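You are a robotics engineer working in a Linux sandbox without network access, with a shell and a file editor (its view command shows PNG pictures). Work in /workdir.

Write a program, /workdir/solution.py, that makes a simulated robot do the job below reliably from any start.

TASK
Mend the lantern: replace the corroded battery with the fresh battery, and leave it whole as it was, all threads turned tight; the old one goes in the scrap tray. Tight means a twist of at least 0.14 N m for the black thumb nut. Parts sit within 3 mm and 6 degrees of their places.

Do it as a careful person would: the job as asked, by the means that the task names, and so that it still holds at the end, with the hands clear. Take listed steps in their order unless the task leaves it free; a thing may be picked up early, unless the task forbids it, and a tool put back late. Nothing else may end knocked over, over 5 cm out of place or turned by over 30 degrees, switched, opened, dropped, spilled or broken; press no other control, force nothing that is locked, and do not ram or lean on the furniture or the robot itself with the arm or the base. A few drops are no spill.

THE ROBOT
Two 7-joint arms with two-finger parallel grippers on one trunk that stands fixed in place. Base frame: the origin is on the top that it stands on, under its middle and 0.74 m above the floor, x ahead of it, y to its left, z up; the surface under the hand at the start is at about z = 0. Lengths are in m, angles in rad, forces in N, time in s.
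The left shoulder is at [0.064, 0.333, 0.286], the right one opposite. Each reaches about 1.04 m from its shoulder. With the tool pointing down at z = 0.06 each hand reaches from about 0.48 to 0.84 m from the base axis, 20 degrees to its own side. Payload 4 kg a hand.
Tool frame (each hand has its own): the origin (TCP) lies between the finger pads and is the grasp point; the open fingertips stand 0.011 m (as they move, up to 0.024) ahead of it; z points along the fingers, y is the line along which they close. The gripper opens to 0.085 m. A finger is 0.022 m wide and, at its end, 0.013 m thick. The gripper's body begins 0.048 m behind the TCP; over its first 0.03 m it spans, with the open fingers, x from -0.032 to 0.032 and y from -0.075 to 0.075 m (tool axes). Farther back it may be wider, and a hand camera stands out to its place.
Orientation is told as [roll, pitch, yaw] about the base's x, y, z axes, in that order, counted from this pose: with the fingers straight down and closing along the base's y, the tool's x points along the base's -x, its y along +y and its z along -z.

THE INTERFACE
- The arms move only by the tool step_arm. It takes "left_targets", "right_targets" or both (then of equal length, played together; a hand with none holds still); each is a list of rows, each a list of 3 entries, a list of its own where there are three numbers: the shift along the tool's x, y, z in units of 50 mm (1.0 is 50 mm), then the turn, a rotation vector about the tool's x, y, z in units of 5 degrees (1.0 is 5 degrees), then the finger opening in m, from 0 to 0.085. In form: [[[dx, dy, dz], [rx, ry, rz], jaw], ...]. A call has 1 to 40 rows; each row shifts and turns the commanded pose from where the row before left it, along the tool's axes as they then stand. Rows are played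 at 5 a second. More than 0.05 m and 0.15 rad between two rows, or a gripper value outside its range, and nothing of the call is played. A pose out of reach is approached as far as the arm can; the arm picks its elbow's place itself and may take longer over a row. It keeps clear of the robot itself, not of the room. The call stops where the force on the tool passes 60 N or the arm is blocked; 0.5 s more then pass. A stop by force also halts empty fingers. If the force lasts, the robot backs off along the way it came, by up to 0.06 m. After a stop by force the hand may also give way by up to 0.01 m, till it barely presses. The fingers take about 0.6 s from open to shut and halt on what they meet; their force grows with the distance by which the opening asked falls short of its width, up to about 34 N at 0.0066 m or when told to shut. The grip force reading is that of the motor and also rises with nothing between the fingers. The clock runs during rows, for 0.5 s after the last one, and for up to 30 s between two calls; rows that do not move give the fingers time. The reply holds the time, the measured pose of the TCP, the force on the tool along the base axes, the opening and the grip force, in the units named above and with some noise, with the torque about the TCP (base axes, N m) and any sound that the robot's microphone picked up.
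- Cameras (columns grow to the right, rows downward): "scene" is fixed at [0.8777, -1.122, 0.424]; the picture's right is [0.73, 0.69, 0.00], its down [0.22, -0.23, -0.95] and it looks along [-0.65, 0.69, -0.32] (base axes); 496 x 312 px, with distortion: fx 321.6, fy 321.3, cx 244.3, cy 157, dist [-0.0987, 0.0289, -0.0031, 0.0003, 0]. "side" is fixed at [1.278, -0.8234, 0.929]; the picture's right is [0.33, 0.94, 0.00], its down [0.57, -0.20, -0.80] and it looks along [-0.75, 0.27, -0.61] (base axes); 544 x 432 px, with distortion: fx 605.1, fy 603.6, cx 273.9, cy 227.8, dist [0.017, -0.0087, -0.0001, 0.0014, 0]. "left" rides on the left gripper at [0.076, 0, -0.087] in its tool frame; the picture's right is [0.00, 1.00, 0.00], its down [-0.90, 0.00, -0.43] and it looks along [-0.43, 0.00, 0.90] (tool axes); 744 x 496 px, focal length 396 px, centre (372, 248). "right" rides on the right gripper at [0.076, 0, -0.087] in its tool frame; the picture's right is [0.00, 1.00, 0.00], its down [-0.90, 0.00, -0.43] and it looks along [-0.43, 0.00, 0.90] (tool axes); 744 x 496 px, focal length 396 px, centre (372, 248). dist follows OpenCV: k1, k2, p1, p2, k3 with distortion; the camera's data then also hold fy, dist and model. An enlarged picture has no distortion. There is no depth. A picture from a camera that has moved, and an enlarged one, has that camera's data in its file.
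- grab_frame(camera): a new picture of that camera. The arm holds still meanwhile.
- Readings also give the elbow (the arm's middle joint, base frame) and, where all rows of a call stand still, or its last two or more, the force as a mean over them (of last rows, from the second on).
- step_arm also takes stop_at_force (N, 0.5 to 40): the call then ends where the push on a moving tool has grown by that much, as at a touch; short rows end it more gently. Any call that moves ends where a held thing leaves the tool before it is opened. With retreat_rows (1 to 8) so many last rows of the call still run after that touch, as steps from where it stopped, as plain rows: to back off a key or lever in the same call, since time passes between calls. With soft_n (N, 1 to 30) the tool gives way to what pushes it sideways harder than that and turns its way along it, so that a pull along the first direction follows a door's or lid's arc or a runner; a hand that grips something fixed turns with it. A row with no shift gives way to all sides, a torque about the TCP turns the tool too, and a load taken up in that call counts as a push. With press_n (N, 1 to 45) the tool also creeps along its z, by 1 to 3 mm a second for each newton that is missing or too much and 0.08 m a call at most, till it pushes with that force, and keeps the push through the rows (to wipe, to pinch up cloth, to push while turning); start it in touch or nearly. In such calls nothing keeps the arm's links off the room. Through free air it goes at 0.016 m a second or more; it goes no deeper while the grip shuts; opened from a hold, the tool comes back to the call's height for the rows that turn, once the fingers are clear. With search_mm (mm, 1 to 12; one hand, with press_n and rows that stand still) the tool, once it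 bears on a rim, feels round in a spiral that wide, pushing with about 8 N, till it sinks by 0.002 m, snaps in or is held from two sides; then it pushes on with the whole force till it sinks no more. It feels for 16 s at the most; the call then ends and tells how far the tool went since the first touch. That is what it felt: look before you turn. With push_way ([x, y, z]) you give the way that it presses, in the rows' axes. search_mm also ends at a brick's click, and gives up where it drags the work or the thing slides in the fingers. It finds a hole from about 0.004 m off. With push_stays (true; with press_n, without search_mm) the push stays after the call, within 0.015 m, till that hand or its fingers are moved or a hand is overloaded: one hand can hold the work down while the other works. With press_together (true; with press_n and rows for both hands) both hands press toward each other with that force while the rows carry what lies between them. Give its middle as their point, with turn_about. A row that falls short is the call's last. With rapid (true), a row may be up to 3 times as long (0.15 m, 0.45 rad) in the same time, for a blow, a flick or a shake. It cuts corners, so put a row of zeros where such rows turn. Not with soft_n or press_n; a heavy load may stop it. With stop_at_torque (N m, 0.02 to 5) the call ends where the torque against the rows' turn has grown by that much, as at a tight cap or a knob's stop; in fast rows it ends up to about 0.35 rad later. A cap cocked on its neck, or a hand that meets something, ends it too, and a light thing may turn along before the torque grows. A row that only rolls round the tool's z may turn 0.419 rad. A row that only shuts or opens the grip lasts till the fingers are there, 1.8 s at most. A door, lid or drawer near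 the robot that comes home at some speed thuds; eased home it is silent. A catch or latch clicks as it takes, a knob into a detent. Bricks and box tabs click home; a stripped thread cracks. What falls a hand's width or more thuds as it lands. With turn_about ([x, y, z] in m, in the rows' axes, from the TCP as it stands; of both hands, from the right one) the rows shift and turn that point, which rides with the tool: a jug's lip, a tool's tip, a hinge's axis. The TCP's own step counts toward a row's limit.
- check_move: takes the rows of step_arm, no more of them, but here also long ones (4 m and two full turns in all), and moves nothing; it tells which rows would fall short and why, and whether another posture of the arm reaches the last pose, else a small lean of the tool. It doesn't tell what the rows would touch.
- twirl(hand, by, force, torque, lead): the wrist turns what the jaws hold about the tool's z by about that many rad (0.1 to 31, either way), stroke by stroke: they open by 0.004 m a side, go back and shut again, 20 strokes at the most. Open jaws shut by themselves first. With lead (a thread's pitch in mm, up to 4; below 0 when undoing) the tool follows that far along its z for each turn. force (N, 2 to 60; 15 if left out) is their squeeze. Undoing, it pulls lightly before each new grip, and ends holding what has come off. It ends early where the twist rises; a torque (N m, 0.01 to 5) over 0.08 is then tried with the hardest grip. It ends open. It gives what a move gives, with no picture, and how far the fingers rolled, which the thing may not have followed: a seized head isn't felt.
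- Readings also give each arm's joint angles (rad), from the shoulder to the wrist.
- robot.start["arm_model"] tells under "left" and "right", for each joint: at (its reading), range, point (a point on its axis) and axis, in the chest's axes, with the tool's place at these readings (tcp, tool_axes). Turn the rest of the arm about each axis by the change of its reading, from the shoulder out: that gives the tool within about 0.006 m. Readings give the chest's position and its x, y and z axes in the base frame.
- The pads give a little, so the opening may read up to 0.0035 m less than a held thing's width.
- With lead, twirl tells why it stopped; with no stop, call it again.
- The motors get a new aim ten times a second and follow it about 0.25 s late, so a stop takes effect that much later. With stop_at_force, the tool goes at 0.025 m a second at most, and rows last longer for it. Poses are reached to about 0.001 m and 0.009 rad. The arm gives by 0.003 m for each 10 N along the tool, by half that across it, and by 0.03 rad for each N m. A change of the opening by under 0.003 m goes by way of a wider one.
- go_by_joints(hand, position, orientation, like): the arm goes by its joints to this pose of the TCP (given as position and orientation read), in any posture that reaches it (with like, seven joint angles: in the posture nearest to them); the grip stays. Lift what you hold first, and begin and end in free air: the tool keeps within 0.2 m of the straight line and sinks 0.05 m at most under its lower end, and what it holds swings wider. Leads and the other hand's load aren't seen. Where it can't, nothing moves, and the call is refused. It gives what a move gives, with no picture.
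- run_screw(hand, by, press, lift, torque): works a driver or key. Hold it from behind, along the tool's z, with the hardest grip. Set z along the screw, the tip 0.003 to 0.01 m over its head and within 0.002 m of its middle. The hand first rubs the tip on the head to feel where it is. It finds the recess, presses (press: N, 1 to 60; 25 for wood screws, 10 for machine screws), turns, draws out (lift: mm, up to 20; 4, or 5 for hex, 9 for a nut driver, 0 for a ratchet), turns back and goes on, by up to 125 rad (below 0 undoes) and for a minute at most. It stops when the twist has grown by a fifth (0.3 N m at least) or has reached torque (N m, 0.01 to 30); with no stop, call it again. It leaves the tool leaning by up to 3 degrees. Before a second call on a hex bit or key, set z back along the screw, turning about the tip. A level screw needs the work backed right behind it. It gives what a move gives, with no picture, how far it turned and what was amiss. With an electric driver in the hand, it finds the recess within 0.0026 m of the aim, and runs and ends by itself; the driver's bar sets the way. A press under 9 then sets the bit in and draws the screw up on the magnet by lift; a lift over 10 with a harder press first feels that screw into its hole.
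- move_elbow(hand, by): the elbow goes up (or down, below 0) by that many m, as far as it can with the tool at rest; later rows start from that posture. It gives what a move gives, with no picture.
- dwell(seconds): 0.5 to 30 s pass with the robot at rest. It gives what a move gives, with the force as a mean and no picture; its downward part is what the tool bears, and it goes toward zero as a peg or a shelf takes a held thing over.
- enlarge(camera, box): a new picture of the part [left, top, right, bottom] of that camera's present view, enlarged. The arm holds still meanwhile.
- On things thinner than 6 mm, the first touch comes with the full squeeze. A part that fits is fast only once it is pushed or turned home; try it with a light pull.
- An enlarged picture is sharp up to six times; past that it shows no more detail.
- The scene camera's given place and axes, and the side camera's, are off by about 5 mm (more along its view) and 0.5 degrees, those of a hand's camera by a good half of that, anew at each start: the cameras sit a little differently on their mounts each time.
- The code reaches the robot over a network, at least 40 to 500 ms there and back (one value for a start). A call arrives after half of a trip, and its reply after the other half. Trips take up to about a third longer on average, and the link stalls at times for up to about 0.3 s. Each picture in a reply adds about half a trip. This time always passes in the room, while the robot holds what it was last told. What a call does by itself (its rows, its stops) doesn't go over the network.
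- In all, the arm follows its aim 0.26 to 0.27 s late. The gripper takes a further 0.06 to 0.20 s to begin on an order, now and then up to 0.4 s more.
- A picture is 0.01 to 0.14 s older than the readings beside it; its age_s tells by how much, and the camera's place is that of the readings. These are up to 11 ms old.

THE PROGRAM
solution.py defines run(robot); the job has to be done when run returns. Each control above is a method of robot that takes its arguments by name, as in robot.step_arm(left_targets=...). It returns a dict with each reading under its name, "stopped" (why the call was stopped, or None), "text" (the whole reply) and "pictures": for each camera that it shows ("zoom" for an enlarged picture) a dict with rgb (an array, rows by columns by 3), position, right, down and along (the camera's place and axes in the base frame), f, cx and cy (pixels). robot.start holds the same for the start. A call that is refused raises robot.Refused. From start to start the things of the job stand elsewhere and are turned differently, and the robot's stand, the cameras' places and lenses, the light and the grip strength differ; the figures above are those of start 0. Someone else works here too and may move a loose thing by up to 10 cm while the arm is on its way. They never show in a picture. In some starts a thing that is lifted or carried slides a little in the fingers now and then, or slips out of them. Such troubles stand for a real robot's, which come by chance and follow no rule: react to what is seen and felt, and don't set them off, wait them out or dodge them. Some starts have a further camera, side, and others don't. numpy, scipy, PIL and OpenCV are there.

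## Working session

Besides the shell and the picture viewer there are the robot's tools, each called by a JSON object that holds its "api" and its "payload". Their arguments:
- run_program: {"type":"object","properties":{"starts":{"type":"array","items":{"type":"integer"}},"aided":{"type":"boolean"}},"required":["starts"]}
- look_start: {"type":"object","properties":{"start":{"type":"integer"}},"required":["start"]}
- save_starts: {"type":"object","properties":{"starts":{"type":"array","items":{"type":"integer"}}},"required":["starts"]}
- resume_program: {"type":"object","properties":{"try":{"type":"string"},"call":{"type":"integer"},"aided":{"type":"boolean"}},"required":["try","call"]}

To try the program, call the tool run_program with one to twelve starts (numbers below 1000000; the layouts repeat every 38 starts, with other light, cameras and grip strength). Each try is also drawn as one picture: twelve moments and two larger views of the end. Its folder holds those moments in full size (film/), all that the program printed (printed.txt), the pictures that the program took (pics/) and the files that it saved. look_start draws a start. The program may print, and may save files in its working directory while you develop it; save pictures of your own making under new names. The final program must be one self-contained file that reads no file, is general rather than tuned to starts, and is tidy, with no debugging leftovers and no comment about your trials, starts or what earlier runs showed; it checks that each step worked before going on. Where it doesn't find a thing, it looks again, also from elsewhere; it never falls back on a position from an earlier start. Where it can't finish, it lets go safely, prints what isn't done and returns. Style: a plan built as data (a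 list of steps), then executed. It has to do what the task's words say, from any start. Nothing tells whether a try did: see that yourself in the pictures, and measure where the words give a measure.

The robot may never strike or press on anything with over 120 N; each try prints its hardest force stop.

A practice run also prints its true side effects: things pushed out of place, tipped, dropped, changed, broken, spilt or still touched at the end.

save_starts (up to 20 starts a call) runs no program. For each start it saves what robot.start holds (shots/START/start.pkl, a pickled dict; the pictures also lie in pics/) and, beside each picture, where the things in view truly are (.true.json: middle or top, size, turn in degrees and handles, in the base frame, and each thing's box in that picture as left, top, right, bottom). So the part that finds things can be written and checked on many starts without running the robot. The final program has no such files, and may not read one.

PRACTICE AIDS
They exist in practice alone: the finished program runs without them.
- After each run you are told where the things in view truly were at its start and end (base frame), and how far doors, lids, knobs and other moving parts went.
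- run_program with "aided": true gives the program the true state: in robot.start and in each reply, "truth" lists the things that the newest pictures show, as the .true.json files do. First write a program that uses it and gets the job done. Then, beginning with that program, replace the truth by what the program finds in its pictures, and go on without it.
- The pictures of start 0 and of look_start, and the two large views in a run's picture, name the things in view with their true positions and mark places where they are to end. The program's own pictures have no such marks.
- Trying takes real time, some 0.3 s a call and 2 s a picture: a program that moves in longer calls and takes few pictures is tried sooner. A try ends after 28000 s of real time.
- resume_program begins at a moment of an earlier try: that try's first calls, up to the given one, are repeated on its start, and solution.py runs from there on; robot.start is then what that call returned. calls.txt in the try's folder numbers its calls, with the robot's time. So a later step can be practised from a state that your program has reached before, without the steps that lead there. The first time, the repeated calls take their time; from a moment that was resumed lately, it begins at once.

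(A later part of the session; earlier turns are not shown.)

```bash
cd /workdir && cat src/e_scene.py src/f_planner.py
```

```text
# ---------------------------------------------------------------- what is where

BOTH_WAYS = (0, PI)
ALL_ROUND = np.arange(8) * PI / 4


def grips(height, yaws, offset=0.0, leans=(0.0,)):
    """Tool poses in a thing's frame that put the finger pads at this height; offset and lean are away from the camera."""
    return [frame((0, 0, height), yaw) @ frame((offset, 0, 0)) @ DOWN @ frame(pitch=-lean) @ frame((0, 0, -0.012))
            for lean in leans for yaw in yaws]


class Thing:
    """A rigid thing, with its frame under its middle. It rests on its base: the table (None), a thing or an arm.

    In the batteries, x points to the contacts. A part has a seat in the lantern, and must be aligned with that
    from `mouth` above it. `grips` suit the lantern; `spare_grips` are for the open table.
    """

    def __init__(self, name, blocks, grain, width=None, opening=None, grips=(), spare_grips=(), seat=None, mouth=0.0):
        self.name, self.blocks, self.grain = name, blocks, grain
        self.width, self.opening, self.grips, self.spare_grips = width, opening, list(grips), list(spare_grips)
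        self.seat, self.mouth = seat and frame(seat), mouth
        self.round = blocks in (NUT, GLOBE)
        self.base = self.place = None

    @property
    def pose(self):
        return self.place if self.base is None else self.base.pose @ self.place

    @property
    def bearers(self):
        """This thing, what it rests on, what that rests on, and so on."""
        chain = [self]
        while chain[-1].base is not None:
            chain.append(chain[-1].base)
        return chain

    @property
    def known(self):
        return self.bearers[-1].pose is not None

    @property
    def held(self):
        return isinstance(self.base, Arm)

    def rest(self, base, pose):
        self.base, self.place = base, pose if base is None else inverse(base.pose) @ pose


class Scene:
    """The things on the table, and the eyes to keep track of them."""

    def __init__(self, robot):
        self.robot = robot
        self.arms = [Arm(robot, side) for side in ("left", "right")]
        battery = dict(width=0.047, opening=0.058, grips=grips(0.04, BOTH_WAYS, leans=(0.1,)), seat=(0, 0, 0.005),
                       spare_grips=grips(0.031, BOTH_WAYS, leans=(-0.3, 0.4, -0.55, 0.6, -0.75, 0.75)), mouth=0.048)
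        nut = dict(width=0.0215, opening=0.034, grips=grips(0.015, ALL_ROUND), mouth=0.012)
        self.things = {thing.name: thing for thing in (
            Thing("lantern", LANTERN, 0.012, 0.0135, 0.04, grips(0.171, BOTH_WAYS)),
            Thing("tray", TRAY, 0.012),
            Thing("leaflet", LEAFLET, 0.018),
            Thing("fresh battery", FRESH, 0.009, **battery),
            Thing("corroded battery", CORRODED, 0.007, **battery),
            Thing("bar", BAR, 0.005, 0.016, 0.026, grips(0.0145, (PI / 2, -PI / 2), offset=0.028),
                  seat=(-0.031, 0, 0.052), mouth=0.021),
            Thing("deck", DECK, 0.01, 0.024, 0.044, grips(0.05, BOTH_WAYS), seat=(0, 0, 0.068), mouth=0.096),
            Thing("globe", GLOBE, 0.004, 0.058, 0.078, grips(0.051, BOTH_WAYS), seat=(0, 0, 0.072), mouth=0.012),
            Thing("hood", HOOD, 0.012, 0.0135, 0.04, grips(0.034, BOTH_WAYS), seat=(0, 0, 0.137), mouth=0.018),
            Thing("first nut", NUT, 0.004, seat=(STUD, 0, 0.152), **nut),
            Thing("second nut", NUT, 0.004, seat=(-STUD, 0, 0.152), **nut))}
        self.lantern, self.tray = self.things["lantern"], self.things["tray"]
        for thing in self.things.values():
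            if thing.seat is not None and thing.name != "fresh battery":
                thing.base, thing.place = self.lantern, thing.seat
        self.stand = POST + [block for arm in self.arms for block in arm.chain.column()]
        self.table = None

    def other(self, arm):
        return self.arms[arm is self.arms[0]]

    def riders(self, base):
        return [thing for thing in self.things.values() if thing.base is base]

    def model(self, thing):
        """The blocks of a thing and of all that rides on it, in its frame."""
        return thing.blocks + [block.placed(rider.place) for rider in self.riders(thing) for block in rider.blocks]

    def load(self, arm):
        """The blocks of what a hand holds, in the tool's frame."""
        return [block.placed(thing.place) for thing in self.riders(arm) for block in self.model(thing)]

    def solids(self, *but):
        """The blocks of all known things, but these and what they bear."""
        return [block.placed(thing.pose) for thing in self.things.values()
                if thing.known and not any(bearer in but for bearer in thing.bearers) for block in thing.blocks]

    def on_table(self, points, margin):
        return (np.abs(carry(inverse(self.table), points)[..., :2]) < TABLE[0].half[:2] - margin).all(-1)

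    def robot_blocks(self, seeing=None):
        """The robot itself as it stands, without the hand that is looking."""
        return self.stand + [block for arm in self.arms for block in arm.solids(arm.joints)[:3 if arm is seeing else 4]]

    def view(self, arm, picture=None):
        picture = picture or self.robot.grab_frame(camera=arm.side)["pictures"][arm.side]
        arm.view = View(picture, arm.mount, [block.placed(arm.pose) for block in fingers(arm.width)],
                        self.robot_blocks(arm))
        return arm.view

    def find_table(self, views):
        """Fits the table top, with its y axis toward the green wall."""
        feet = np.array([arm.chain.shoulder * (1, 1, 0) for arm in self.arms])
        guesses = [guess for guess in candidates(TABLE, views, lattice(np.zeros(3), 0.6, 0.03), 0.035, 16)
                   if TABLE[0].placed(guess).distance(feet).max() < 0.001]
        if not guesses:
            raise Trouble("the table's edges are not to be seen")
        pose = max((Match(TABLE, guess, views, self.solids(), reaches=(20, 10, 6)) for guess in guesses[:5]),
                   key=lambda match: match.hits).pose
        beyond = np.array([(x, y, 0) for x in np.linspace(-1, 1, 40) for y in (0.4, 0.45, 0.5)])
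        self.table = max((pose, pose @ frame(yaw=PI)), key=lambda turned: sum(
            np.nansum(view.read(tone(view.rgb, "green"), view.project(carry(turned, beyond)))) for view in views))

    def search(self, thing, views, middle, reach):
        """The best match for a thing that stands upright on the table somewhere round that point, or None."""
        model, cover = self.model(thing), self.solids(thing)
        places = lattice(middle * (1, 1, 0), reach, thing.grain)
        places = places[self.on_table(places, -0.02) if reach < 0.3 else views[-1].shows(places, [])]
        if not len(places):
            return None
        matches = [Match(model, guess @ frame(yaw=turn), views, cover)
                   for guess in candidates(model, views, places, thing.grain) for turn in BOTH_WAYS]
        matches = [match for match in matches if match.good
                   and clearance(cover + self.stand, moved_balls(match.pose, as_balls(model))) > -0.006]
        former = thing.pose if thing.known else np.eye(4)
        return max(matches, key=lambda match: match.worth + match.pose[:2, 0] @ former[:2, 0], default=None)

    def sight(self, thing, views):
        """Brings a thing's pose up to date; tells whether these views show it."""
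        if thing.base is not None and not self.sight(thing.base, views):
            return False
        match = Match(self.model(thing), thing.pose, views, self.solids(thing))
        if thing.base is None and not (match.good and match.share > 0.8):
            other = self.search(thing, views, thing.pose[:3, 3], 0.15)
            if other and (not match.good or other.worth > 1.1 * match.worth):
                match = other
        if match.good:
            thing.rest(thing.base, match.pose)
        return match.good

    def sight_held(self, thing):
        """Brings a thing's pose in the hand up to date; tells whether the hand's camera shows it."""
        arm = thing.base
        match = Match(self.model(thing), thing.pose, [self.view(arm)], [], IN_HAND, reaches=(24, 12, 6, 3))
        if match.good:
            thing.rest(arm, match.pose)
        return match.good


# ---------------------------------------------------------------- where the arms can go

MARGIN = 0.02
FLOOR = box(4, 4, -0.1, 0.06)
UNEXPLORED = box(4, 4, -0.1, 0.28)
SWEEP = 1.6
ROOMINESS = [(0.0, 0.035, 0.8), (0.15, 0.022, 1.2), (0.5, 0.013, 3.0)]


def hover(tool, base):
    """The pose over a grip from which the hand, and what it holds, can move sideways."""
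    return at_height(tool, max(tool[2, 3] + 0.1, 0.25 if base is not None and base.name == "lantern" else 0.15))


class Planner:
    """Works out postures, routes, viewpoints, grips and free places. It moves nothing."""

    def __init__(self, scene):
        self.scene, self.refused, self.worker = scene, [], None
        self.ground = UNEXPLORED

    def obstacles(self, arm, *but, now=False):
        """What an arm must keep clear of, with the other arm at its home, or as it stands now."""
        scene, idle = self.scene, self.scene.other(arm)
        return (scene.solids(arm, *but) + scene.stand + [WALL.placed(scene.table)]
                + idle.solids(idle.joints if now else idle.home))

    def hand(self, arm):
        balls = hand_balls(round(arm.width, 2))
        return np.vstack([balls, as_balls(self.scene.load(arm))]) if self.scene.riders(arm) else balls

    def posture(self, arm, pose):
        for side, other in self.refused:
            distance, angle = apart(pose, other)
            if side == arm.side and distance < 0.015 and angle < 0.1:
                return None
        within = arm.sector[0] < arm.chain.bearing(pose[:3, 3]) < arm.sector[1]
        return arm.chain.solve(pose) if within else None

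    def effort(self, arm, poses, hand, blocks, margin=0.004):
        """How awkward the worst of these poses is: 0 for easy, about 1 near a limit, infinity if it can't be taken."""
        worst = 0.0
        for pose in poses:
            joints = self.posture(arm, pose)
            gap = -1 if joints is None else clearance(blocks, arm.balls(joints, hand))
            if gap < margin:
                return np.inf
            span = arm.chain.span(pose)
            worst = max(worst, 0.05 * abs(joints[6]) + ramp(abs(joints[6]), 2.1, 2.6) + ramp(span, 0.285, 0.252)
                        + ramp(span, 0.64, 0.705) + ramp(gap, margin + 0.02, margin))
        return worst

    def route(self, arm, goal, now=False):
        """Poses and joint angles by way of which an arm can swing to a pose; None if there is no way."""
        chain, hand = arm.chain, self.hand(arm)
        blocks = self.obstacles(arm, now=now) + [self.ground]
        poses = [arm.pose, goal]
        for end in (arm.pose, goal):
            poses += [at_height(end, z) for z in (0.22, 0.32, 0.42) if z > end[2, 3] + 0.02]
            poses += [chain.upright(chain.around(chain.bearing(end[:3, 3]), radius, z), np.clip(roll, -1.5, 1.5))
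                      for radius, z in ((0.21, 0.4), (0.33, 0.42), (0.48, 0.42))
                      for roll in [wrap(heading(end) - chain.bearing(end[:3, 3]))]]
        joints = [arm.joints] + [self.posture(arm, pose) for pose in poses[1:]]
        room = {node: gaps(blocks, arm.balls(angles, hand)) for node, angles in enumerate(joints) if angles is not None}
        nodes = [node for node in room if node < 2 or room[node].min() > MARGIN]

        def time(one, other):
            return np.abs(joints[one] - joints[other]).max() * 3 + (one != other)

        def free(one, other):
            need = np.minimum(np.minimum(room[one], room[other]), MARGIN) - 0.004
            return all((gaps(blocks, arm.balls(angles, hand)) > need).all()
                       for angles in np.linspace(joints[one], joints[other], int(5 * time(one, other)) + 3)[1:-1])

        queue, reached = [(0, 0, [0])] if 1 in nodes else [], set()
        while queue:
            _, spent, path = heapq.heappop(queue)
            last = path[-1]
            if last in reached or (last and not free(path[-2], last)):
                continue
            if last == 1:
                legs = [angles for one, other in zip(path, path[1:]) for angles in np.linspace(
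                    joints[one], joints[other], int(abs(joints[one][0] - joints[other][0]) / 1.2) + 2)[1:]]
                return [(chain.forward(angles)[0], angles) for angles in legs[:-1]] + [(goal, joints[1])]
            reached.add(last)
            for node in set(nodes) - reached:
                heapq.heappush(queue, (spent + time(last, node) + time(node, 1), spent + time(last, node), path + [node]))
        return None

    def allot(self, arm):
        """Sets how far an arm can swing round, and its home: drawn in, as far from the other arm as the wall allows."""
        chain, blocks = arm.chain, self.scene.stand + [WALL.placed(self.scene.table)]
        postures = {bearing: chain.solve(chain.upright(chain.around(bearing, 0.21, 0.4)))
                    for bearing in np.arange(-3, 3.01, 0.1)}
        runs = [list(run) for free, run in itertools.groupby(postures, key=lambda bearing: clearance(
            blocks, arm.balls(postures[bearing], hand_balls(OPEN))) > MARGIN + 0.01) if free]
        if runs:
            run = min(runs, key=lambda run: np.abs(run - chain.bearing(arm.pose[:3, 3])).min())
            arm.sector = run[0] - 0.3, run[-1] + 0.3
            outward = np.sign(chain.shoulder[1]) * PI / 2
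            bearing = min(run[1:-1] or run, key=lambda each: abs(each - outward))
            stretched = chain.solve(chain.upright(chain.around(bearing, 0.38, 0.4)))
            roomy = abs(bearing - outward) < 0.3 and clearance(blocks, arm.balls(stretched, hand_balls(OPEN))) > 0.06
            arm.home = stretched if roomy else postures[bearing]

    def vantages(self, arm, poses, points, cost):
        """The poses that an arm can take, with the share of these points that each shows; the most worthwhile first."""
        scene, idle = self.scene, self.scene.other(arm)
        cover = [block for block in scene.solids(arm) + scene.stand + idle.solids(idle.home) if block.opaque]
        view, load, shares = copy.copy(arm.view), scene.load(arm), []
        view.arms, view.mount = [], arm.mount
        for pose in poses:
            view.given = pose @ arm.lens
            shares.append(view.shows(points, cover + [block.placed(pose) for block in load]).mean())
        blocks, hand = self.obstacles(arm) + [self.ground], self.hand(arm)
        for share, pose in sorted(zip(shares, poses), key=lambda pair: cost(pair[1]) - pair[0]):
            if self.effort(arm, [pose], hand, blocks, MARGIN) < 1.5 and self.route(arm, pose):
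                yield share, pose

    def overlooks(self, arm, points, views):
        """Poses high over the table that show these points, away from where those views were taken."""
        chain = arm.chain
        poses = [chain.upright(chain.around(bearing, radius, 0.41), roll) for bearing in np.arange(-2.8, 2.9, 0.4)
                 for radius in (0.25, 0.45) for roll in (-2, -1, 0, 1, 2)]
        poses = [pose for pose in poses if self.scene.on_table(pose[:3, 3], -0.15)
                 and all(np.linalg.norm((pose @ arm.lens)[:3, 3] - view.eye) > 0.05 for view in views)]
        return self.vantages(arm, poses, points, lambda pose: 0.02 * sum(apart(arm.pose, pose)))

    def viewpoints(self, arm, thing, eyes):
        """Poses for a close look at a thing, away from where the camera has been already."""
        block = main_block([block.placed(thing.pose) for block in self.scene.model(thing)])
        top = carry(block.pose, block.ring(24)[0] + block.half[2] * UP)
        middle = at_height(thing.pose, top[:, 2].max())[:3, 3]
        poses = [arm.chain.upright(spot + rise * UP, roll) for spot in lattice(middle, 0.14, 0.07)
                 for rise in (0.12, 0.2, 0.3) for roll in (-2.1, -1.4, -0.7, 0, 0.7, 1.4, 2.1)]
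        poses = [pose for pose in poses if 0.26 < arm.chain.span(pose) < 0.69
                 and all(np.linalg.norm((pose @ arm.lens)[:3, 3] - eye) > 0.15 for eye in eyes)]

        def cost(pose):
            return 2 * np.linalg.norm((pose @ arm.lens)[:3, 3] - middle) + 0.04 * apart(arm.pose, pose)[1]

        return self.vantages(arm, sorted(poses, key=cost)[:250], top, cost)

    def access(self, arm, grip, thing, base, pose):
        """The effort for an arm to take a thing from this pose on this base, or to put it there."""
        tool = pose @ grip
        if not 0.252 < arm.chain.span(tool) < 0.705:
            return np.inf
        poses = [between(tool, hover(tool, base), share) for share in (0, 1, 0.5)]
        if thing.blocks is NUT and base is not None:
            poses += [arm.chain.upright(tool[:3, 3], roll) for roll in (-SWEEP - 0.4, 0, SWEEP + 0.4)]
        skipped = (thing, base) if base is self.scene.lantern else (thing,)
        return self.effort(arm, poses, hand_balls(thing.opening), self.obstacles(arm, *skipped))

    def holds(self, thing, base):
        """The arms and grips that may serve for a thing on this base, each with a price."""
        if base is self.scene.lantern or not thing.spare_grips and thing is not self.scene.lantern:
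            return [(0.0, self.worker, grip) for grip in thing.grips]
        return [(0.3 * (arm is not self.worker) + (1 + grip[2, 2]) * 4, arm, grip)
                for arm in self.scene.arms for grip in thing.grips + thing.spare_grips]

    def options(self, thing, base, poses, holds=None):
        """The ways to get at a thing in one of these poses, as (cost, arm, grip, pose); the cheapest first."""
        ways = [(price + self.access(arm, grip, thing, base, pose), arm, grip, pose)
                for price, arm, grip in holds or self.holds(thing, base) for pose in poses]
        return sorted((way for way in ways if way[0] < np.inf), key=lambda way: way[0])

    def first_grip(self, thing, takers):
        """The arm and grip to take a thing with: one of the takers, or else one that can hand it on to them."""
        ways = self.options(thing, thing.base, [thing.pose])
        for _, arm, grip, _ in ways:
            if not takers or any(arm is taker and grip is hold for _, taker, hold in takers):
                return arm, grip
        for _, arm, grip, _ in ways[:4]:
            if self.parking(thing, arm, grip, takers) is not None:
                return arm, grip
        raise Trouble(f"no hand gets at the {thing.name}")

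    def places(self, thing, spots, costs, yaws):
        """Poses at these spots in which a thing stands free on the table, with the effort that each is worth.

        Cheap and roomy ones come first.
        """
        scene = self.scene
        foot, blocks = as_balls(scene.model(thing)), scene.solids(thing) + scene.stand
        wanted = [block.placed(each.pose) for each in (scene.lantern, scene.things["fresh battery"])
                  if each is not thing and each.base is None and thing is not scene.lantern for block in each.blocks]
        room = np.min([block.distance(spots + 0.01 * UP) for block in blocks if block.solid], 0)
        choices = [(costs[index] + penalty, index, spare, limit) for penalty, spare, limit in ROOMINESS
                   for index in np.flatnonzero(scene.on_table(spots, 0.03) & (room > spare + foot[:, 1].max()))]
        for _, index, spare, limit in sorted(choices):
            for yaw in yaws(spots[index]):
                pose = frame(spots[index], yaw)
                balls = moved_balls(pose, foot)
                if (scene.on_table(balls[:, :3], max(spare, 0.02)).all() and clearance(blocks, balls) > spare
                        and clearance(wanted, balls) > 1.6 * spare):
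                    yield pose, limit

    def parking(self, thing, arm, grip, takers):
        """A free place where an arm with this grip can set a thing down, and one of the takers can get at it."""
        spots = lattice(arm.chain.shoulder * (1, 1, 0), 0.7, 0.025)

        def off_middle(each):
            return np.abs(np.hypot(*(spots - each.chain.shoulder).T[:2]) - 0.43)

        def yaws(spot):
            return arm.chain.bearing(spot) - heading(grip) + np.array([0, 0.8, -0.8, 1.6, -1.6, 2.2, -2.2])

        strain = np.maximum(off_middle(arm), np.min([off_middle(taker) for _, taker, _ in takers], 0))
        costs = 0.5 * np.hypot(*(spots - thing.pose[:3, 3]).T[:2]) + 8 * strain ** 2
        for pose, limit in self.places(thing, spots[strain < 0.26], costs[strain < 0.26], yaws):
            if (self.access(arm, grip, thing, None, pose) < limit
                    and any(self.access(taker, hold, thing, None, pose) < limit
                            and (taker is arm or self.route(taker, hover(pose @ hold, None))) for _, taker, hold in takers)
                    and (not thing.held or self.route(arm, hover(pose @ grip, None)))):
                return pose
        return None

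    def haul(self, goal, ways):
        """Of these ways to take the lantern, an arm, a grip and a height to carry it straight to a pose; or None."""
        lantern = self.scene.lantern
        for lift, (_, arm, grip, _) in itertools.product((0.012, 0.06), ways):
            hand = np.vstack([hand_balls(0.02), moved_balls(inverse(grip), as_balls(self.scene.model(lantern)))])
            path = [shifted(between(lantern.pose, goal, share) @ grip, lift * UP) for share in np.linspace(0, 1, 9)]
            if (self.access(arm, grip, lantern, None, goal) < 3
                    and self.effort(arm, path, hand, self.obstacles(arm, lantern), 0.003) < 4):
                return arm, grip, lift
        return None

    def workable(self, arm, pose, limit):
        """Whether an arm gets at every part if the lantern stands there, whichever way round that is."""
        lantern = self.scene.lantern
        return all(any(self.access(arm, grip, part, lantern, pose @ frame(yaw=turn) @ part.seat) < limit
                       for grip in part.grips) for part in self.scene.riders(lantern) for turn in BOTH_WAYS)

    def workplace(self):
        """The arm that is to do the work, and where the lantern is to go for it (None if it can stay)."""
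        lantern, choices = self.scene.lantern, []
        middle, ways = lantern.pose[:3, 3], self.options(lantern, None, [lantern.pose])
        for arm in sorted(self.scene.arms, key=lambda each: abs(each.chain.radius(middle) - 0.35)):
            relays = 0.15 * sum(not 0.24 < arm.chain.radius(thing.pose[:3, 3]) < 0.66
                                for thing in (self.scene.tray, self.scene.things["fresh battery"]))
            if arm.chain.radius(middle) < 0.6 and self.workable(arm, lantern.pose, 0.9):
                choices.append((relays, arm, None))
                continue
            spots = np.array([spot for spot in lattice(middle, 0.5, 0.02) if 0.24 < arm.chain.radius(spot) < 0.58])
            for pose, limit in self.places(lantern, spots, np.linalg.norm(spots - middle, axis=1),
                                           lambda _: heading(lantern.pose) + np.array([0, 0.4, -0.4, 0.8, -0.8])):
                cost = relays + 0.1 + apart(lantern.pose, pose)[0]
                if cost > min([choice[0] for choice in choices] + [0.9]):
                    break
                if self.haul(pose, ways) and self.workable(arm, pose, min(limit, 1.2)):
                    choices.append((cost, arm, pose))
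                    break
        if not choices:
            raise Trouble("no place was found where an arm gets at the whole lantern")
        return min(choices, key=lambda choice: choice[0])[1:]
```

```bash
cd /workdir && cat src/g_job.py
```

```text
# ---------------------------------------------------------------- the job

NUDGES = [(0, 0), (-0.001, 0), (0.001, 0), (0, 0.001), (0, -0.001), (-0.002, 0), (0.002, 0)]
PITCH = 0.0008
NUT_HELD, NUT_LOOSE = 0.018, 0.032
TIGHT = 0.22


class Job:
    """The steps of the plan, and the skills that they are made of. A step that raises Trouble can be done again."""

    def __init__(self, robot):
        self.robot, self.scene = robot, Scene(robot)
        self.planner = Planner(self.scene)
        self.lantern, self.tray, self.things = self.scene.lantern, self.scene.tray, self.scene.things
        self.overviews, self.origin = [], None

    # -- moving about

    def move(self, arm, goal):
        distance, angle = apart(arm.pose, goal)
        if distance < 0.02 and angle < 0.2:
            return arm.go(goal)
        route = self.planner.route(arm, goal, now=True)
        try:
            for pose, joints in route or ():
                arm.swing(pose, joints)
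        except self.robot.Refused:
            route = None
        if route is None:
            self.planner.refused.append((arm.side, goal))
            raise Trouble("the arm found no way")

    def stow(self, arm):
        home = arm.chain.forward(arm.home)[0]
        if apart(arm.pose, home)[0] > 0.02:
            self.move(arm, home)

    def travel(self, arm, goal):
        self.stow(self.scene.other(arm))
        self.move(arm, goal)

    # -- looking

    def find_table(self):
        scene = self.scene
        self.overviews = [scene.view(arm) for arm in scene.arms]
        self.overviews += [View(self.robot.grab_frame(camera=name)["pictures"][name], arms=scene.robot_blocks())
                           for name in self.robot.start["pictures"] if name not in ("left", "right")]
        scene.find_table(self.overviews)
        for arm in scene.arms:
            self.planner.allot(arm)

    def scan(self):
        """Takes pictures from above that together show the table as far as the arms reach."""
        scene, views = self.scene, []
        cells = lattice(np.zeros(3), 1, 0.05)
        cells = cells[[min(arm.chain.radius(cell) for arm in scene.arms) < 0.7 for cell in cells]]
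        unseen = np.ones(len(cells), bool)
        while len(views) < 7:
            wanted = cells[unseen & scene.on_table(cells, 0.02)]
            offers = [(share * len(wanted) - 8 * (arm is not self.planner.worker), share * len(wanted), arm, pose)
                      for arm in scene.arms if len(wanted)
                      for share, pose in itertools.islice(self.planner.overlooks(arm, wanted, self.overviews), 1)]
            _, gain, arm, pose = max(offers, key=lambda offer: offer[0], default=(0, 0, None, None))
            if gain < 12:
                break
            self.travel(arm, pose)
            views.append(scene.view(arm))
            self.overviews.append(views[-1])
            unseen &= ~(views[-1].shows(cells, scene.solids()) & (np.linalg.norm(cells - views[-1].eye, axis=1) < 0.75))
        return views

    def find(self, *names):
        """Searches the whole table for things."""
        views = self.scan()
        for thing in (self.things[name] for name in names):
            matches = [self.scene.search(thing, [view], np.zeros(3), 1) for view in views]
            best = max(filter(None, matches), key=lambda match: match.worth, default=None)
            if best is None:
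                raise Trouble(f"the {thing.name} is not to be seen")
            thing.rest(None, best.pose)

    def survey(self):
        self.find("tray", "lantern", "leaflet", "fresh battery")
        self.scene.find_table(self.overviews)
        self.planner.ground = FLOOR

    def look_at(self, thing, arm=None, count=1):
        """Looks at a thing closely, from as many sides as it takes."""
        arms, views = [arm] if arm else sorted(self.scene.arms, key=lambda each: each is not self.planner.worker), []
        for _ in range(count + 2):
            offers = ((each, pose) for each in arms for share, pose in itertools.islice(
                self.planner.viewpoints(each, thing, [view.eye for view in views]), 1) if share > 0.3)
            arm, pose = next(offers, (None, None))
            if arm is None:
                break
            self.travel(arm, pose)
            views.append(self.scene.view(arm))
            if len(views) >= count and self.scene.sight(thing, views[-count:]):
                return
        self.find(thing.bearers[-1].name)
        raise Trouble(f"the {thing.name} was not where it had been")

    def calibrate(self):
        """Fits the mount of the working hand's camera, from pictures of the lantern on all sides."""
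        arm, views = self.planner.worker, []
        for roll, height in ((-2.1, 0.26), (-0.7, 0.34), (0.7, 0.26), (2.1, 0.34)):
            poses = [arm.chain.upright(spot + height * UP, roll) for spot in lattice(self.lantern.pose[:3, 3], 0.06, 0.03)]
            for _, pose in itertools.islice(self.planner.vantages(
                    arm, poses, self.lantern.pose[None, :3, 3] + 0.15 * UP,
                    lambda pose: np.linalg.norm(pose[:2, 3] - self.lantern.pose[:2, 3])), 1):
                self.travel(arm, pose)
                views.append(self.scene.view(arm))
        if len(views) < 3 or not self.scene.sight(self.lantern, views[:1]):
            self.look_at(self.lantern)
            raise Trouble("the lantern could not be seen from all sides")
        match = Match(self.scene.model(self.lantern), self.lantern.pose, views, self.scene.solids(self.lantern),
                      reaches=(24, 14, 8, 4, 3, 3), calibrate=True)
        if match.share < 0.7:
            raise Trouble("the pictures of the lantern do not agree")
        self.lantern.rest(None, match.pose)
        arm.mount = views[0].mount

    def find_contacts(self):
        """Finds out which way round the battery and its bar lie in the open lantern."""
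        bar, old, fresh = (self.things[name] for name in ("bar", "corroded battery", "fresh battery"))
        self.look_at(self.lantern, self.planner.worker)
        view = self.planner.worker.view
        fits = [Match(BAR, self.lantern.pose @ frame(yaw=turn) @ bar.seat, [view], []) for turn in BOTH_WAYS]
        if fits[0].good == fits[1].good:
            raise Trouble("the bar is not to be seen")
        for thing in (bar, old, fresh):
            thing.seat = frame(yaw=PI * fits[1].good) @ thing.seat
        bar.place, old.place = bar.seat, old.seat

    # -- taking and putting

    def reach_for(self, thing, arm, grip):
        """Brings the open fingers round a thing, and watches it on the way."""
        planned = thing.pose
        self.travel(arm, hover(planned @ grip, thing.base))
        arm.grip(thing.opening)
        if not self.scene.sight(thing, [self.scene.view(arm)]):
            self.look_at(thing)
            self.travel(arm, hover(thing.pose @ grip, thing.base))
        depth = as_balls(self.scene.model(thing))[:, 2].max() - grip[2, 3] + 0.04
        for height in (depth, 0):
            distance, angle = apart(planned, thing.pose)
            if distance > 0.012 or angle > 0.15 and not thing.round:
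                raise Trouble(f"the {thing.name} has moved")
            arm.go(shifted(thing.pose @ grip, height * UP), step=0.005, stop_at_force=3)
            planned = thing.pose
            self.scene.sight(thing, [self.scene.view(arm)])
            if height:
                arm.settle(shifted(thing.pose @ grip, height * UP), 0.001)
        if apart(planned, thing.pose)[0] > 0.004:
            raise Trouble(f"the {thing.name} has moved")
        arm.settle(thing.pose @ grip, 0.0007)

    def check_grip(self, thing, arm):
        if abs(arm.width - thing.width) > 0.003:
            raise Trouble(f"the {thing.name} is not between the fingers")

    def take(self, thing, arm, grip, lift=None):
        base = thing.base
        threaded = base is self.lantern and thing.blocks is NUT
        if threaded:
            grip = inverse(thing.pose) @ arm.chain.upright((thing.pose @ grip)[:3, 3], -SWEEP)
        self.reach_for(thing, arm, grip)
        arm.grip(thing.width - 0.009)
        self.check_grip(thing, arm)
        if threaded:
            self.unscrew(thing, arm)
        thing.rest(arm, thing.pose)
        thing.place[1, 3] = 0
        top = hover(arm.pose, base) if lift is None else shifted(arm.pose, lift * UP)
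        if base is self.lantern:
            arm.go(shifted(arm.pose, thing.mouth * UP), step=0.005, stop_at_force=14)
        arm.go(top, step=0.01)
        self.check_grip(thing, arm)
        self.scene.sight_held(thing)

    def lower(self, thing, goal, mouth, nudges):
        """Lowers the held thing to a pose by feel, from `mouth` above it; tries a little aside where it catches."""
        arm = thing.base
        arm.go(shifted(goal, mouth * UP) @ inverse(thing.place), step=0.005, stop_at_force=3)
        self.scene.sight_held(thing)
        for nudge in nudges:
            arm.settle(goal @ frame((*nudge, mouth)) @ inverse(thing.place))
            met = arm.touch(mouth + 0.006)
            self.check_grip(thing, arm)
            if met and thing.pose[2, 3] - goal[2, 3] < 0.0025:
                return
        raise Trouble(f"the {thing.name} does not go down to its place")

    def release(self, thing, base):
        arm, pose = thing.base, thing.pose
        arm.grip(thing.opening)
        height = 0 if base is None else thing.seat[2, 3] if base is self.lantern else 0.004
        thing.rest(base, frame((*pose[:2, 3], height), heading(pose)))
        arm.go(shifted(arm.pose, 0.04 * UP), step=0.005, stop_at_force=6)
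        arm.go(hover(shifted(arm.pose, -0.04 * UP), base), step=0.01)

    def put(self, thing, base, place):
        """Puts the held thing on the table or in another thing, at a pose given in the frame of that."""
        arm = thing.base
        if base is not None:
            self.look_at(base, arm, 2 if base is self.lantern else 1)
        goal = place if base is None else base.pose @ place
        self.travel(arm, hover(goal @ inverse(thing.place), base))
        self.check_grip(thing, arm)
        self.scene.sight_held(thing)
        if base is not self.lantern:
            self.lower(thing, goal, 0.01, NUDGES[:1])
        elif thing.blocks is NUT:
            self.screw_on(thing, arm, goal)
        else:
            self.lower(thing, goal, thing.mouth, NUDGES)
        self.release(thing, base)

    def set_aside(self, thing, takers):
        arm, grip = thing.base, inverse(thing.place)
        place = self.planner.parking(thing, arm, grip, takers or [(0, arm, grip)])
        if place is None:
            raise Trouble(f"there is no free place for the {thing.name}")
        self.put(thing, None, place)

    def bring(self, thing, base, places):
        """Brings a thing to one of these places in a base, by way of the table if no one grip serves both ends."""
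        planner = self.planner
        for _ in range(4):
            goals = [base.pose @ place for place in places]
            ends = planner.options(thing, base, goals)
            takers = [(0, arm, grip) for _, arm, grip, _ in ends]
            if not thing.held:
                self.take(thing, *planner.first_grip(thing, takers))
            arm, grip = thing.base, inverse(thing.place)
            fitting = base is not self.lantern or thing.round or any(
                each is arm and np.less(apart(grip, hold), (0.005, 0.1)).all() for _, each, hold in takers)
            ways = planner.options(thing, base, goals, [(0, arm, grip)]) if fitting else []
            if thing.round and fitting:
                ways = planner.options(thing, base, [goal @ frame(yaw=yaw) for goal in goals for yaw in ALL_ROUND],
                                       [(0, arm, grip)])
            if ways and (base is not self.lantern or arm is planner.worker):
                return self.put(thing, base, inverse(base.pose) @ ways[0][3])
            self.set_aside(thing, takers)
        raise Trouble(f"no grip takes the {thing.name} to the {base.name}")

    def haul(self, goal):
        """Carries the closed lantern by its handle, low over the table."""
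        lantern = self.lantern
        way = self.planner.haul(goal, self.planner.options(lantern, None, [lantern.pose]))
        if way is None:
            raise Trouble("there is no way to carry the lantern")
        arm, grip, lift = way
        self.take(lantern, arm, grip, lift)
        arm.go(shifted(goal, lift * UP) @ inverse(lantern.place), step=0.008, stop_at_force=8)
        self.check_grip(lantern, arm)
        self.lower(lantern, goal, 0.008, NUDGES[:1])
        self.release(lantern, None)

    # -- threads

    def on_thread(self, arm, rows=(), **options):
        """Plays rows with the nut in the fingers, then pulls lightly; tells whether the thread holds it."""
        arm.play(list(rows) + arm.rise(0.002) + arm.still(3), **options)
        raised = 0.002
        if arm.force[2] > -2:
            arm.play(arm.rise(0.0015) + arm.still(3))
            raised += 0.0015
        holds = arm.force[2] < -2
        if holds:
            arm.play(arm.rise(-raised))
        return holds

    def unscrew(self, nut, arm):
        offset = inverse(arm.pose) @ nut.pose
        arm.play(arm.still(2), press_n=8)
        arm.play(arm.roll(0.8, 0.1), press_n=8)
        turn = 2 * SWEEP - 0.8
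        for _ in range(25):
            arm.jaw = NUT_HELD
            stroke = arm.still() + arm.roll(turn / 2) + arm.rise(PITCH * SWEEP / PI) + arm.roll(turn / 2)
            holds = self.on_thread(arm, stroke)
            self.check_grip(nut, arm)
            if not holds:
                nut.rest(nut.base, arm.pose @ offset)
                return arm.grip(nut.width - 0.009)
            arm.jaw, turn = NUT_LOOSE, 2 * SWEEP
            arm.play(arm.still() + arm.roll(-turn))
        raise Trouble("the nut does not come off")

    def screw_on(self, nut, arm, goal):
        """Starts the held nut on its stud and runs it down till it meets the hood."""
        start = arm.chain.upright(goal[:3, 3], SWEEP + 0.4)
        goal = goal @ frame(yaw=heading(start) - heading(goal @ inverse(nut.place)))
        self.move(arm, at_height(goal @ inverse(nut.place), arm.pose[2, 3]))
        arm.go(shifted(goal, nut.mouth * UP) @ inverse(nut.place), step=0.005, stop_at_force=3)
        self.scene.sight_held(nut)
        arm.settle(shifted(goal, nut.mouth * UP) @ inverse(nut.place))
        arm.touch(nut.mouth, step=0.001)
        if nut.pose[2, 3] > goal[2, 3] + 0.006:
            arm.play(arm.still(2), press_n=5, search_mm=3)
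        self.check_grip(nut, arm)
        arm.play(arm.roll(-2 * SWEEP - 0.8, 0.2), press_n=4)
        if not self.on_thread(arm):
            raise Trouble("the nut did not take the thread")
        nut.rest(self.lantern, self.lantern.pose @ nut.seat)
        back = 2 * SWEEP + 0.4
        for _ in range(25):
            arm.jaw = NUT_LOOSE
            arm.play(arm.still() + arm.roll(back))
            arm.jaw, back = NUT_HELD, 2 * SWEEP
            if arm.play(arm.still() + arm.rise(-PITCH * SWEEP / PI) + arm.roll(-back), stop_at_torque=0.12):
                return nut.rest(arm, nut.pose)
        raise Trouble("the nut does not come down on the hood")

    def tighten(self, name):
        """Turns a nut to the torque, and takes a new grip to feel that it stays there."""
        nut, arm = self.things[name], self.planner.worker
        grip = inverse(nut.pose) @ arm.chain.upright(nut.pose[:3, 3] + 0.0295 * UP, 1.0)
        self.reach_for(nut, arm, grip)
        for _ in range(6):
            arm.grip(0)
            self.check_grip(nut, arm)
            arm.play(arm.still(2), press_n=10)
            before = arm.pose
            stopped = arm.play(arm.roll(-0.9, 0.03), press_n=10, stop_at_torque=TIGHT)
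            arm.grip(nut.opening)
            if stopped and apart(before, arm.pose)[1] < 0.06:
                return arm.go(hover(arm.pose, self.lantern), step=0.01)
            if arm.joints[6] * arm.chain.sense < -1.2:
                break
        raise Trouble("the nut does not get tight")

    # -- steps

    def make_room(self):
        """Chooses the working arm, and carries the lantern to where that gets at all of it."""
        self.look_at(self.lantern)
        if self.origin is None:
            self.origin = self.lantern.pose
        self.planner.worker, goal = self.planner.workplace()
        if goal is not None:
            self.haul(goal)

    def take_off(self, name):
        part = self.things[name]
        if part.base is self.lantern:
            self.take(part, *self.planner.first_grip(part, []))
        if part.held:
            self.set_aside(part, [])

    def scrap(self, name):
        thing = self.things[name]
        if thing.base is not self.tray:
            self.bring(thing, self.tray, [frame((0, 0, 0.004), yaw) for yaw in np.arange(12) * PI / 6])
        self.look_at(thing)
        if (np.abs(thing.place[:2, 3]) > (0.03, 0.02)).any():
            raise Trouble(f"the {name} is not well in the tray")

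    def put_in(self, name):
        part = self.things[name]
        if part.base is not self.lantern:
            self.bring(part, self.lantern, [part.seat])
        self.scene.sight(part, [self.scene.view(self.planner.worker)])

    def return_lantern(self):
        self.look_at(self.lantern)
        distance, angle = apart(self.lantern.pose, self.origin)
        if distance > 0.015 or angle > 0.15:
            self.haul(self.origin)

    def clear_hands(self):
        for arm in self.scene.arms:
            self.stow(arm)

    def recover(self):
        """After trouble: notes what has left the fingers, and lifts the hands clear."""
        for arm in self.scene.arms:
            for thing in self.scene.riders(arm):
                if abs(arm.width - thing.width) > 0.003:
                    thing.rest(None, frame(thing.pose[:3, 3] * (1, 1, 0), heading(thing.pose)))
            if not self.scene.riders(arm) and arm.jaw < arm.width + 0.005:
                arm.grip(min(arm.width + 0.012, OPEN))
            if arm.pose[2, 3] < 0.24:
                arm.line(at_height(arm.pose, 0.25), 0.005, stop_at_force=15)


PLAN = [
    ("find the table", Job.find_table),
    ("find the things on it", Job.survey),
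    ("make room to work on the lantern", Job.make_room),
    ("true up the hand's camera", Job.calibrate),
    ("take off the first nut", Job.take_off, "first nut"),
    ("take off the second nut", Job.take_off, "second nut"),
    ("take off the hood", Job.take_off, "hood"),
    ("take off the globe", Job.take_off, "globe"),
    ("take off the deck", Job.take_off, "deck"),
    ("see which way the battery lies", Job.find_contacts),
    ("take out the bar", Job.take_off, "bar"),
    ("scrap the corroded battery", Job.scrap, "corroded battery"),
    ("put in the fresh battery", Job.put_in, "fresh battery"),
    ("put back the bar", Job.put_in, "bar"),
    ("put back the deck", Job.put_in, "deck"),
    ("put back the globe", Job.put_in, "globe"),
    ("put back the hood", Job.put_in, "hood"),
    ("screw on the second nut", Job.put_in, "second nut"),
    ("screw on the first nut", Job.put_in, "first nut"),
    ("tighten the first nut", Job.tighten, "first nut"),
    ("tighten the second nut", Job.tighten, "second nut"),
    ("return the lantern to its place", Job.return_lantern),
    ("take the hands away", Job.clear_hands),
]


def run(robot):
    job = Job(robot)
    for index, (words, step, *arguments) in enumerate(PLAN):
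        for _ in range(5):
            try:
                step(job, *arguments)
                break
            except Trouble as trouble:
                print(f"{words}: {trouble}")
                job.recover()
        else:
            print("Not done: " + "; ".join(words for words, *_ in PLAN[index:]))
            return
    print("The lantern is mended.")
```

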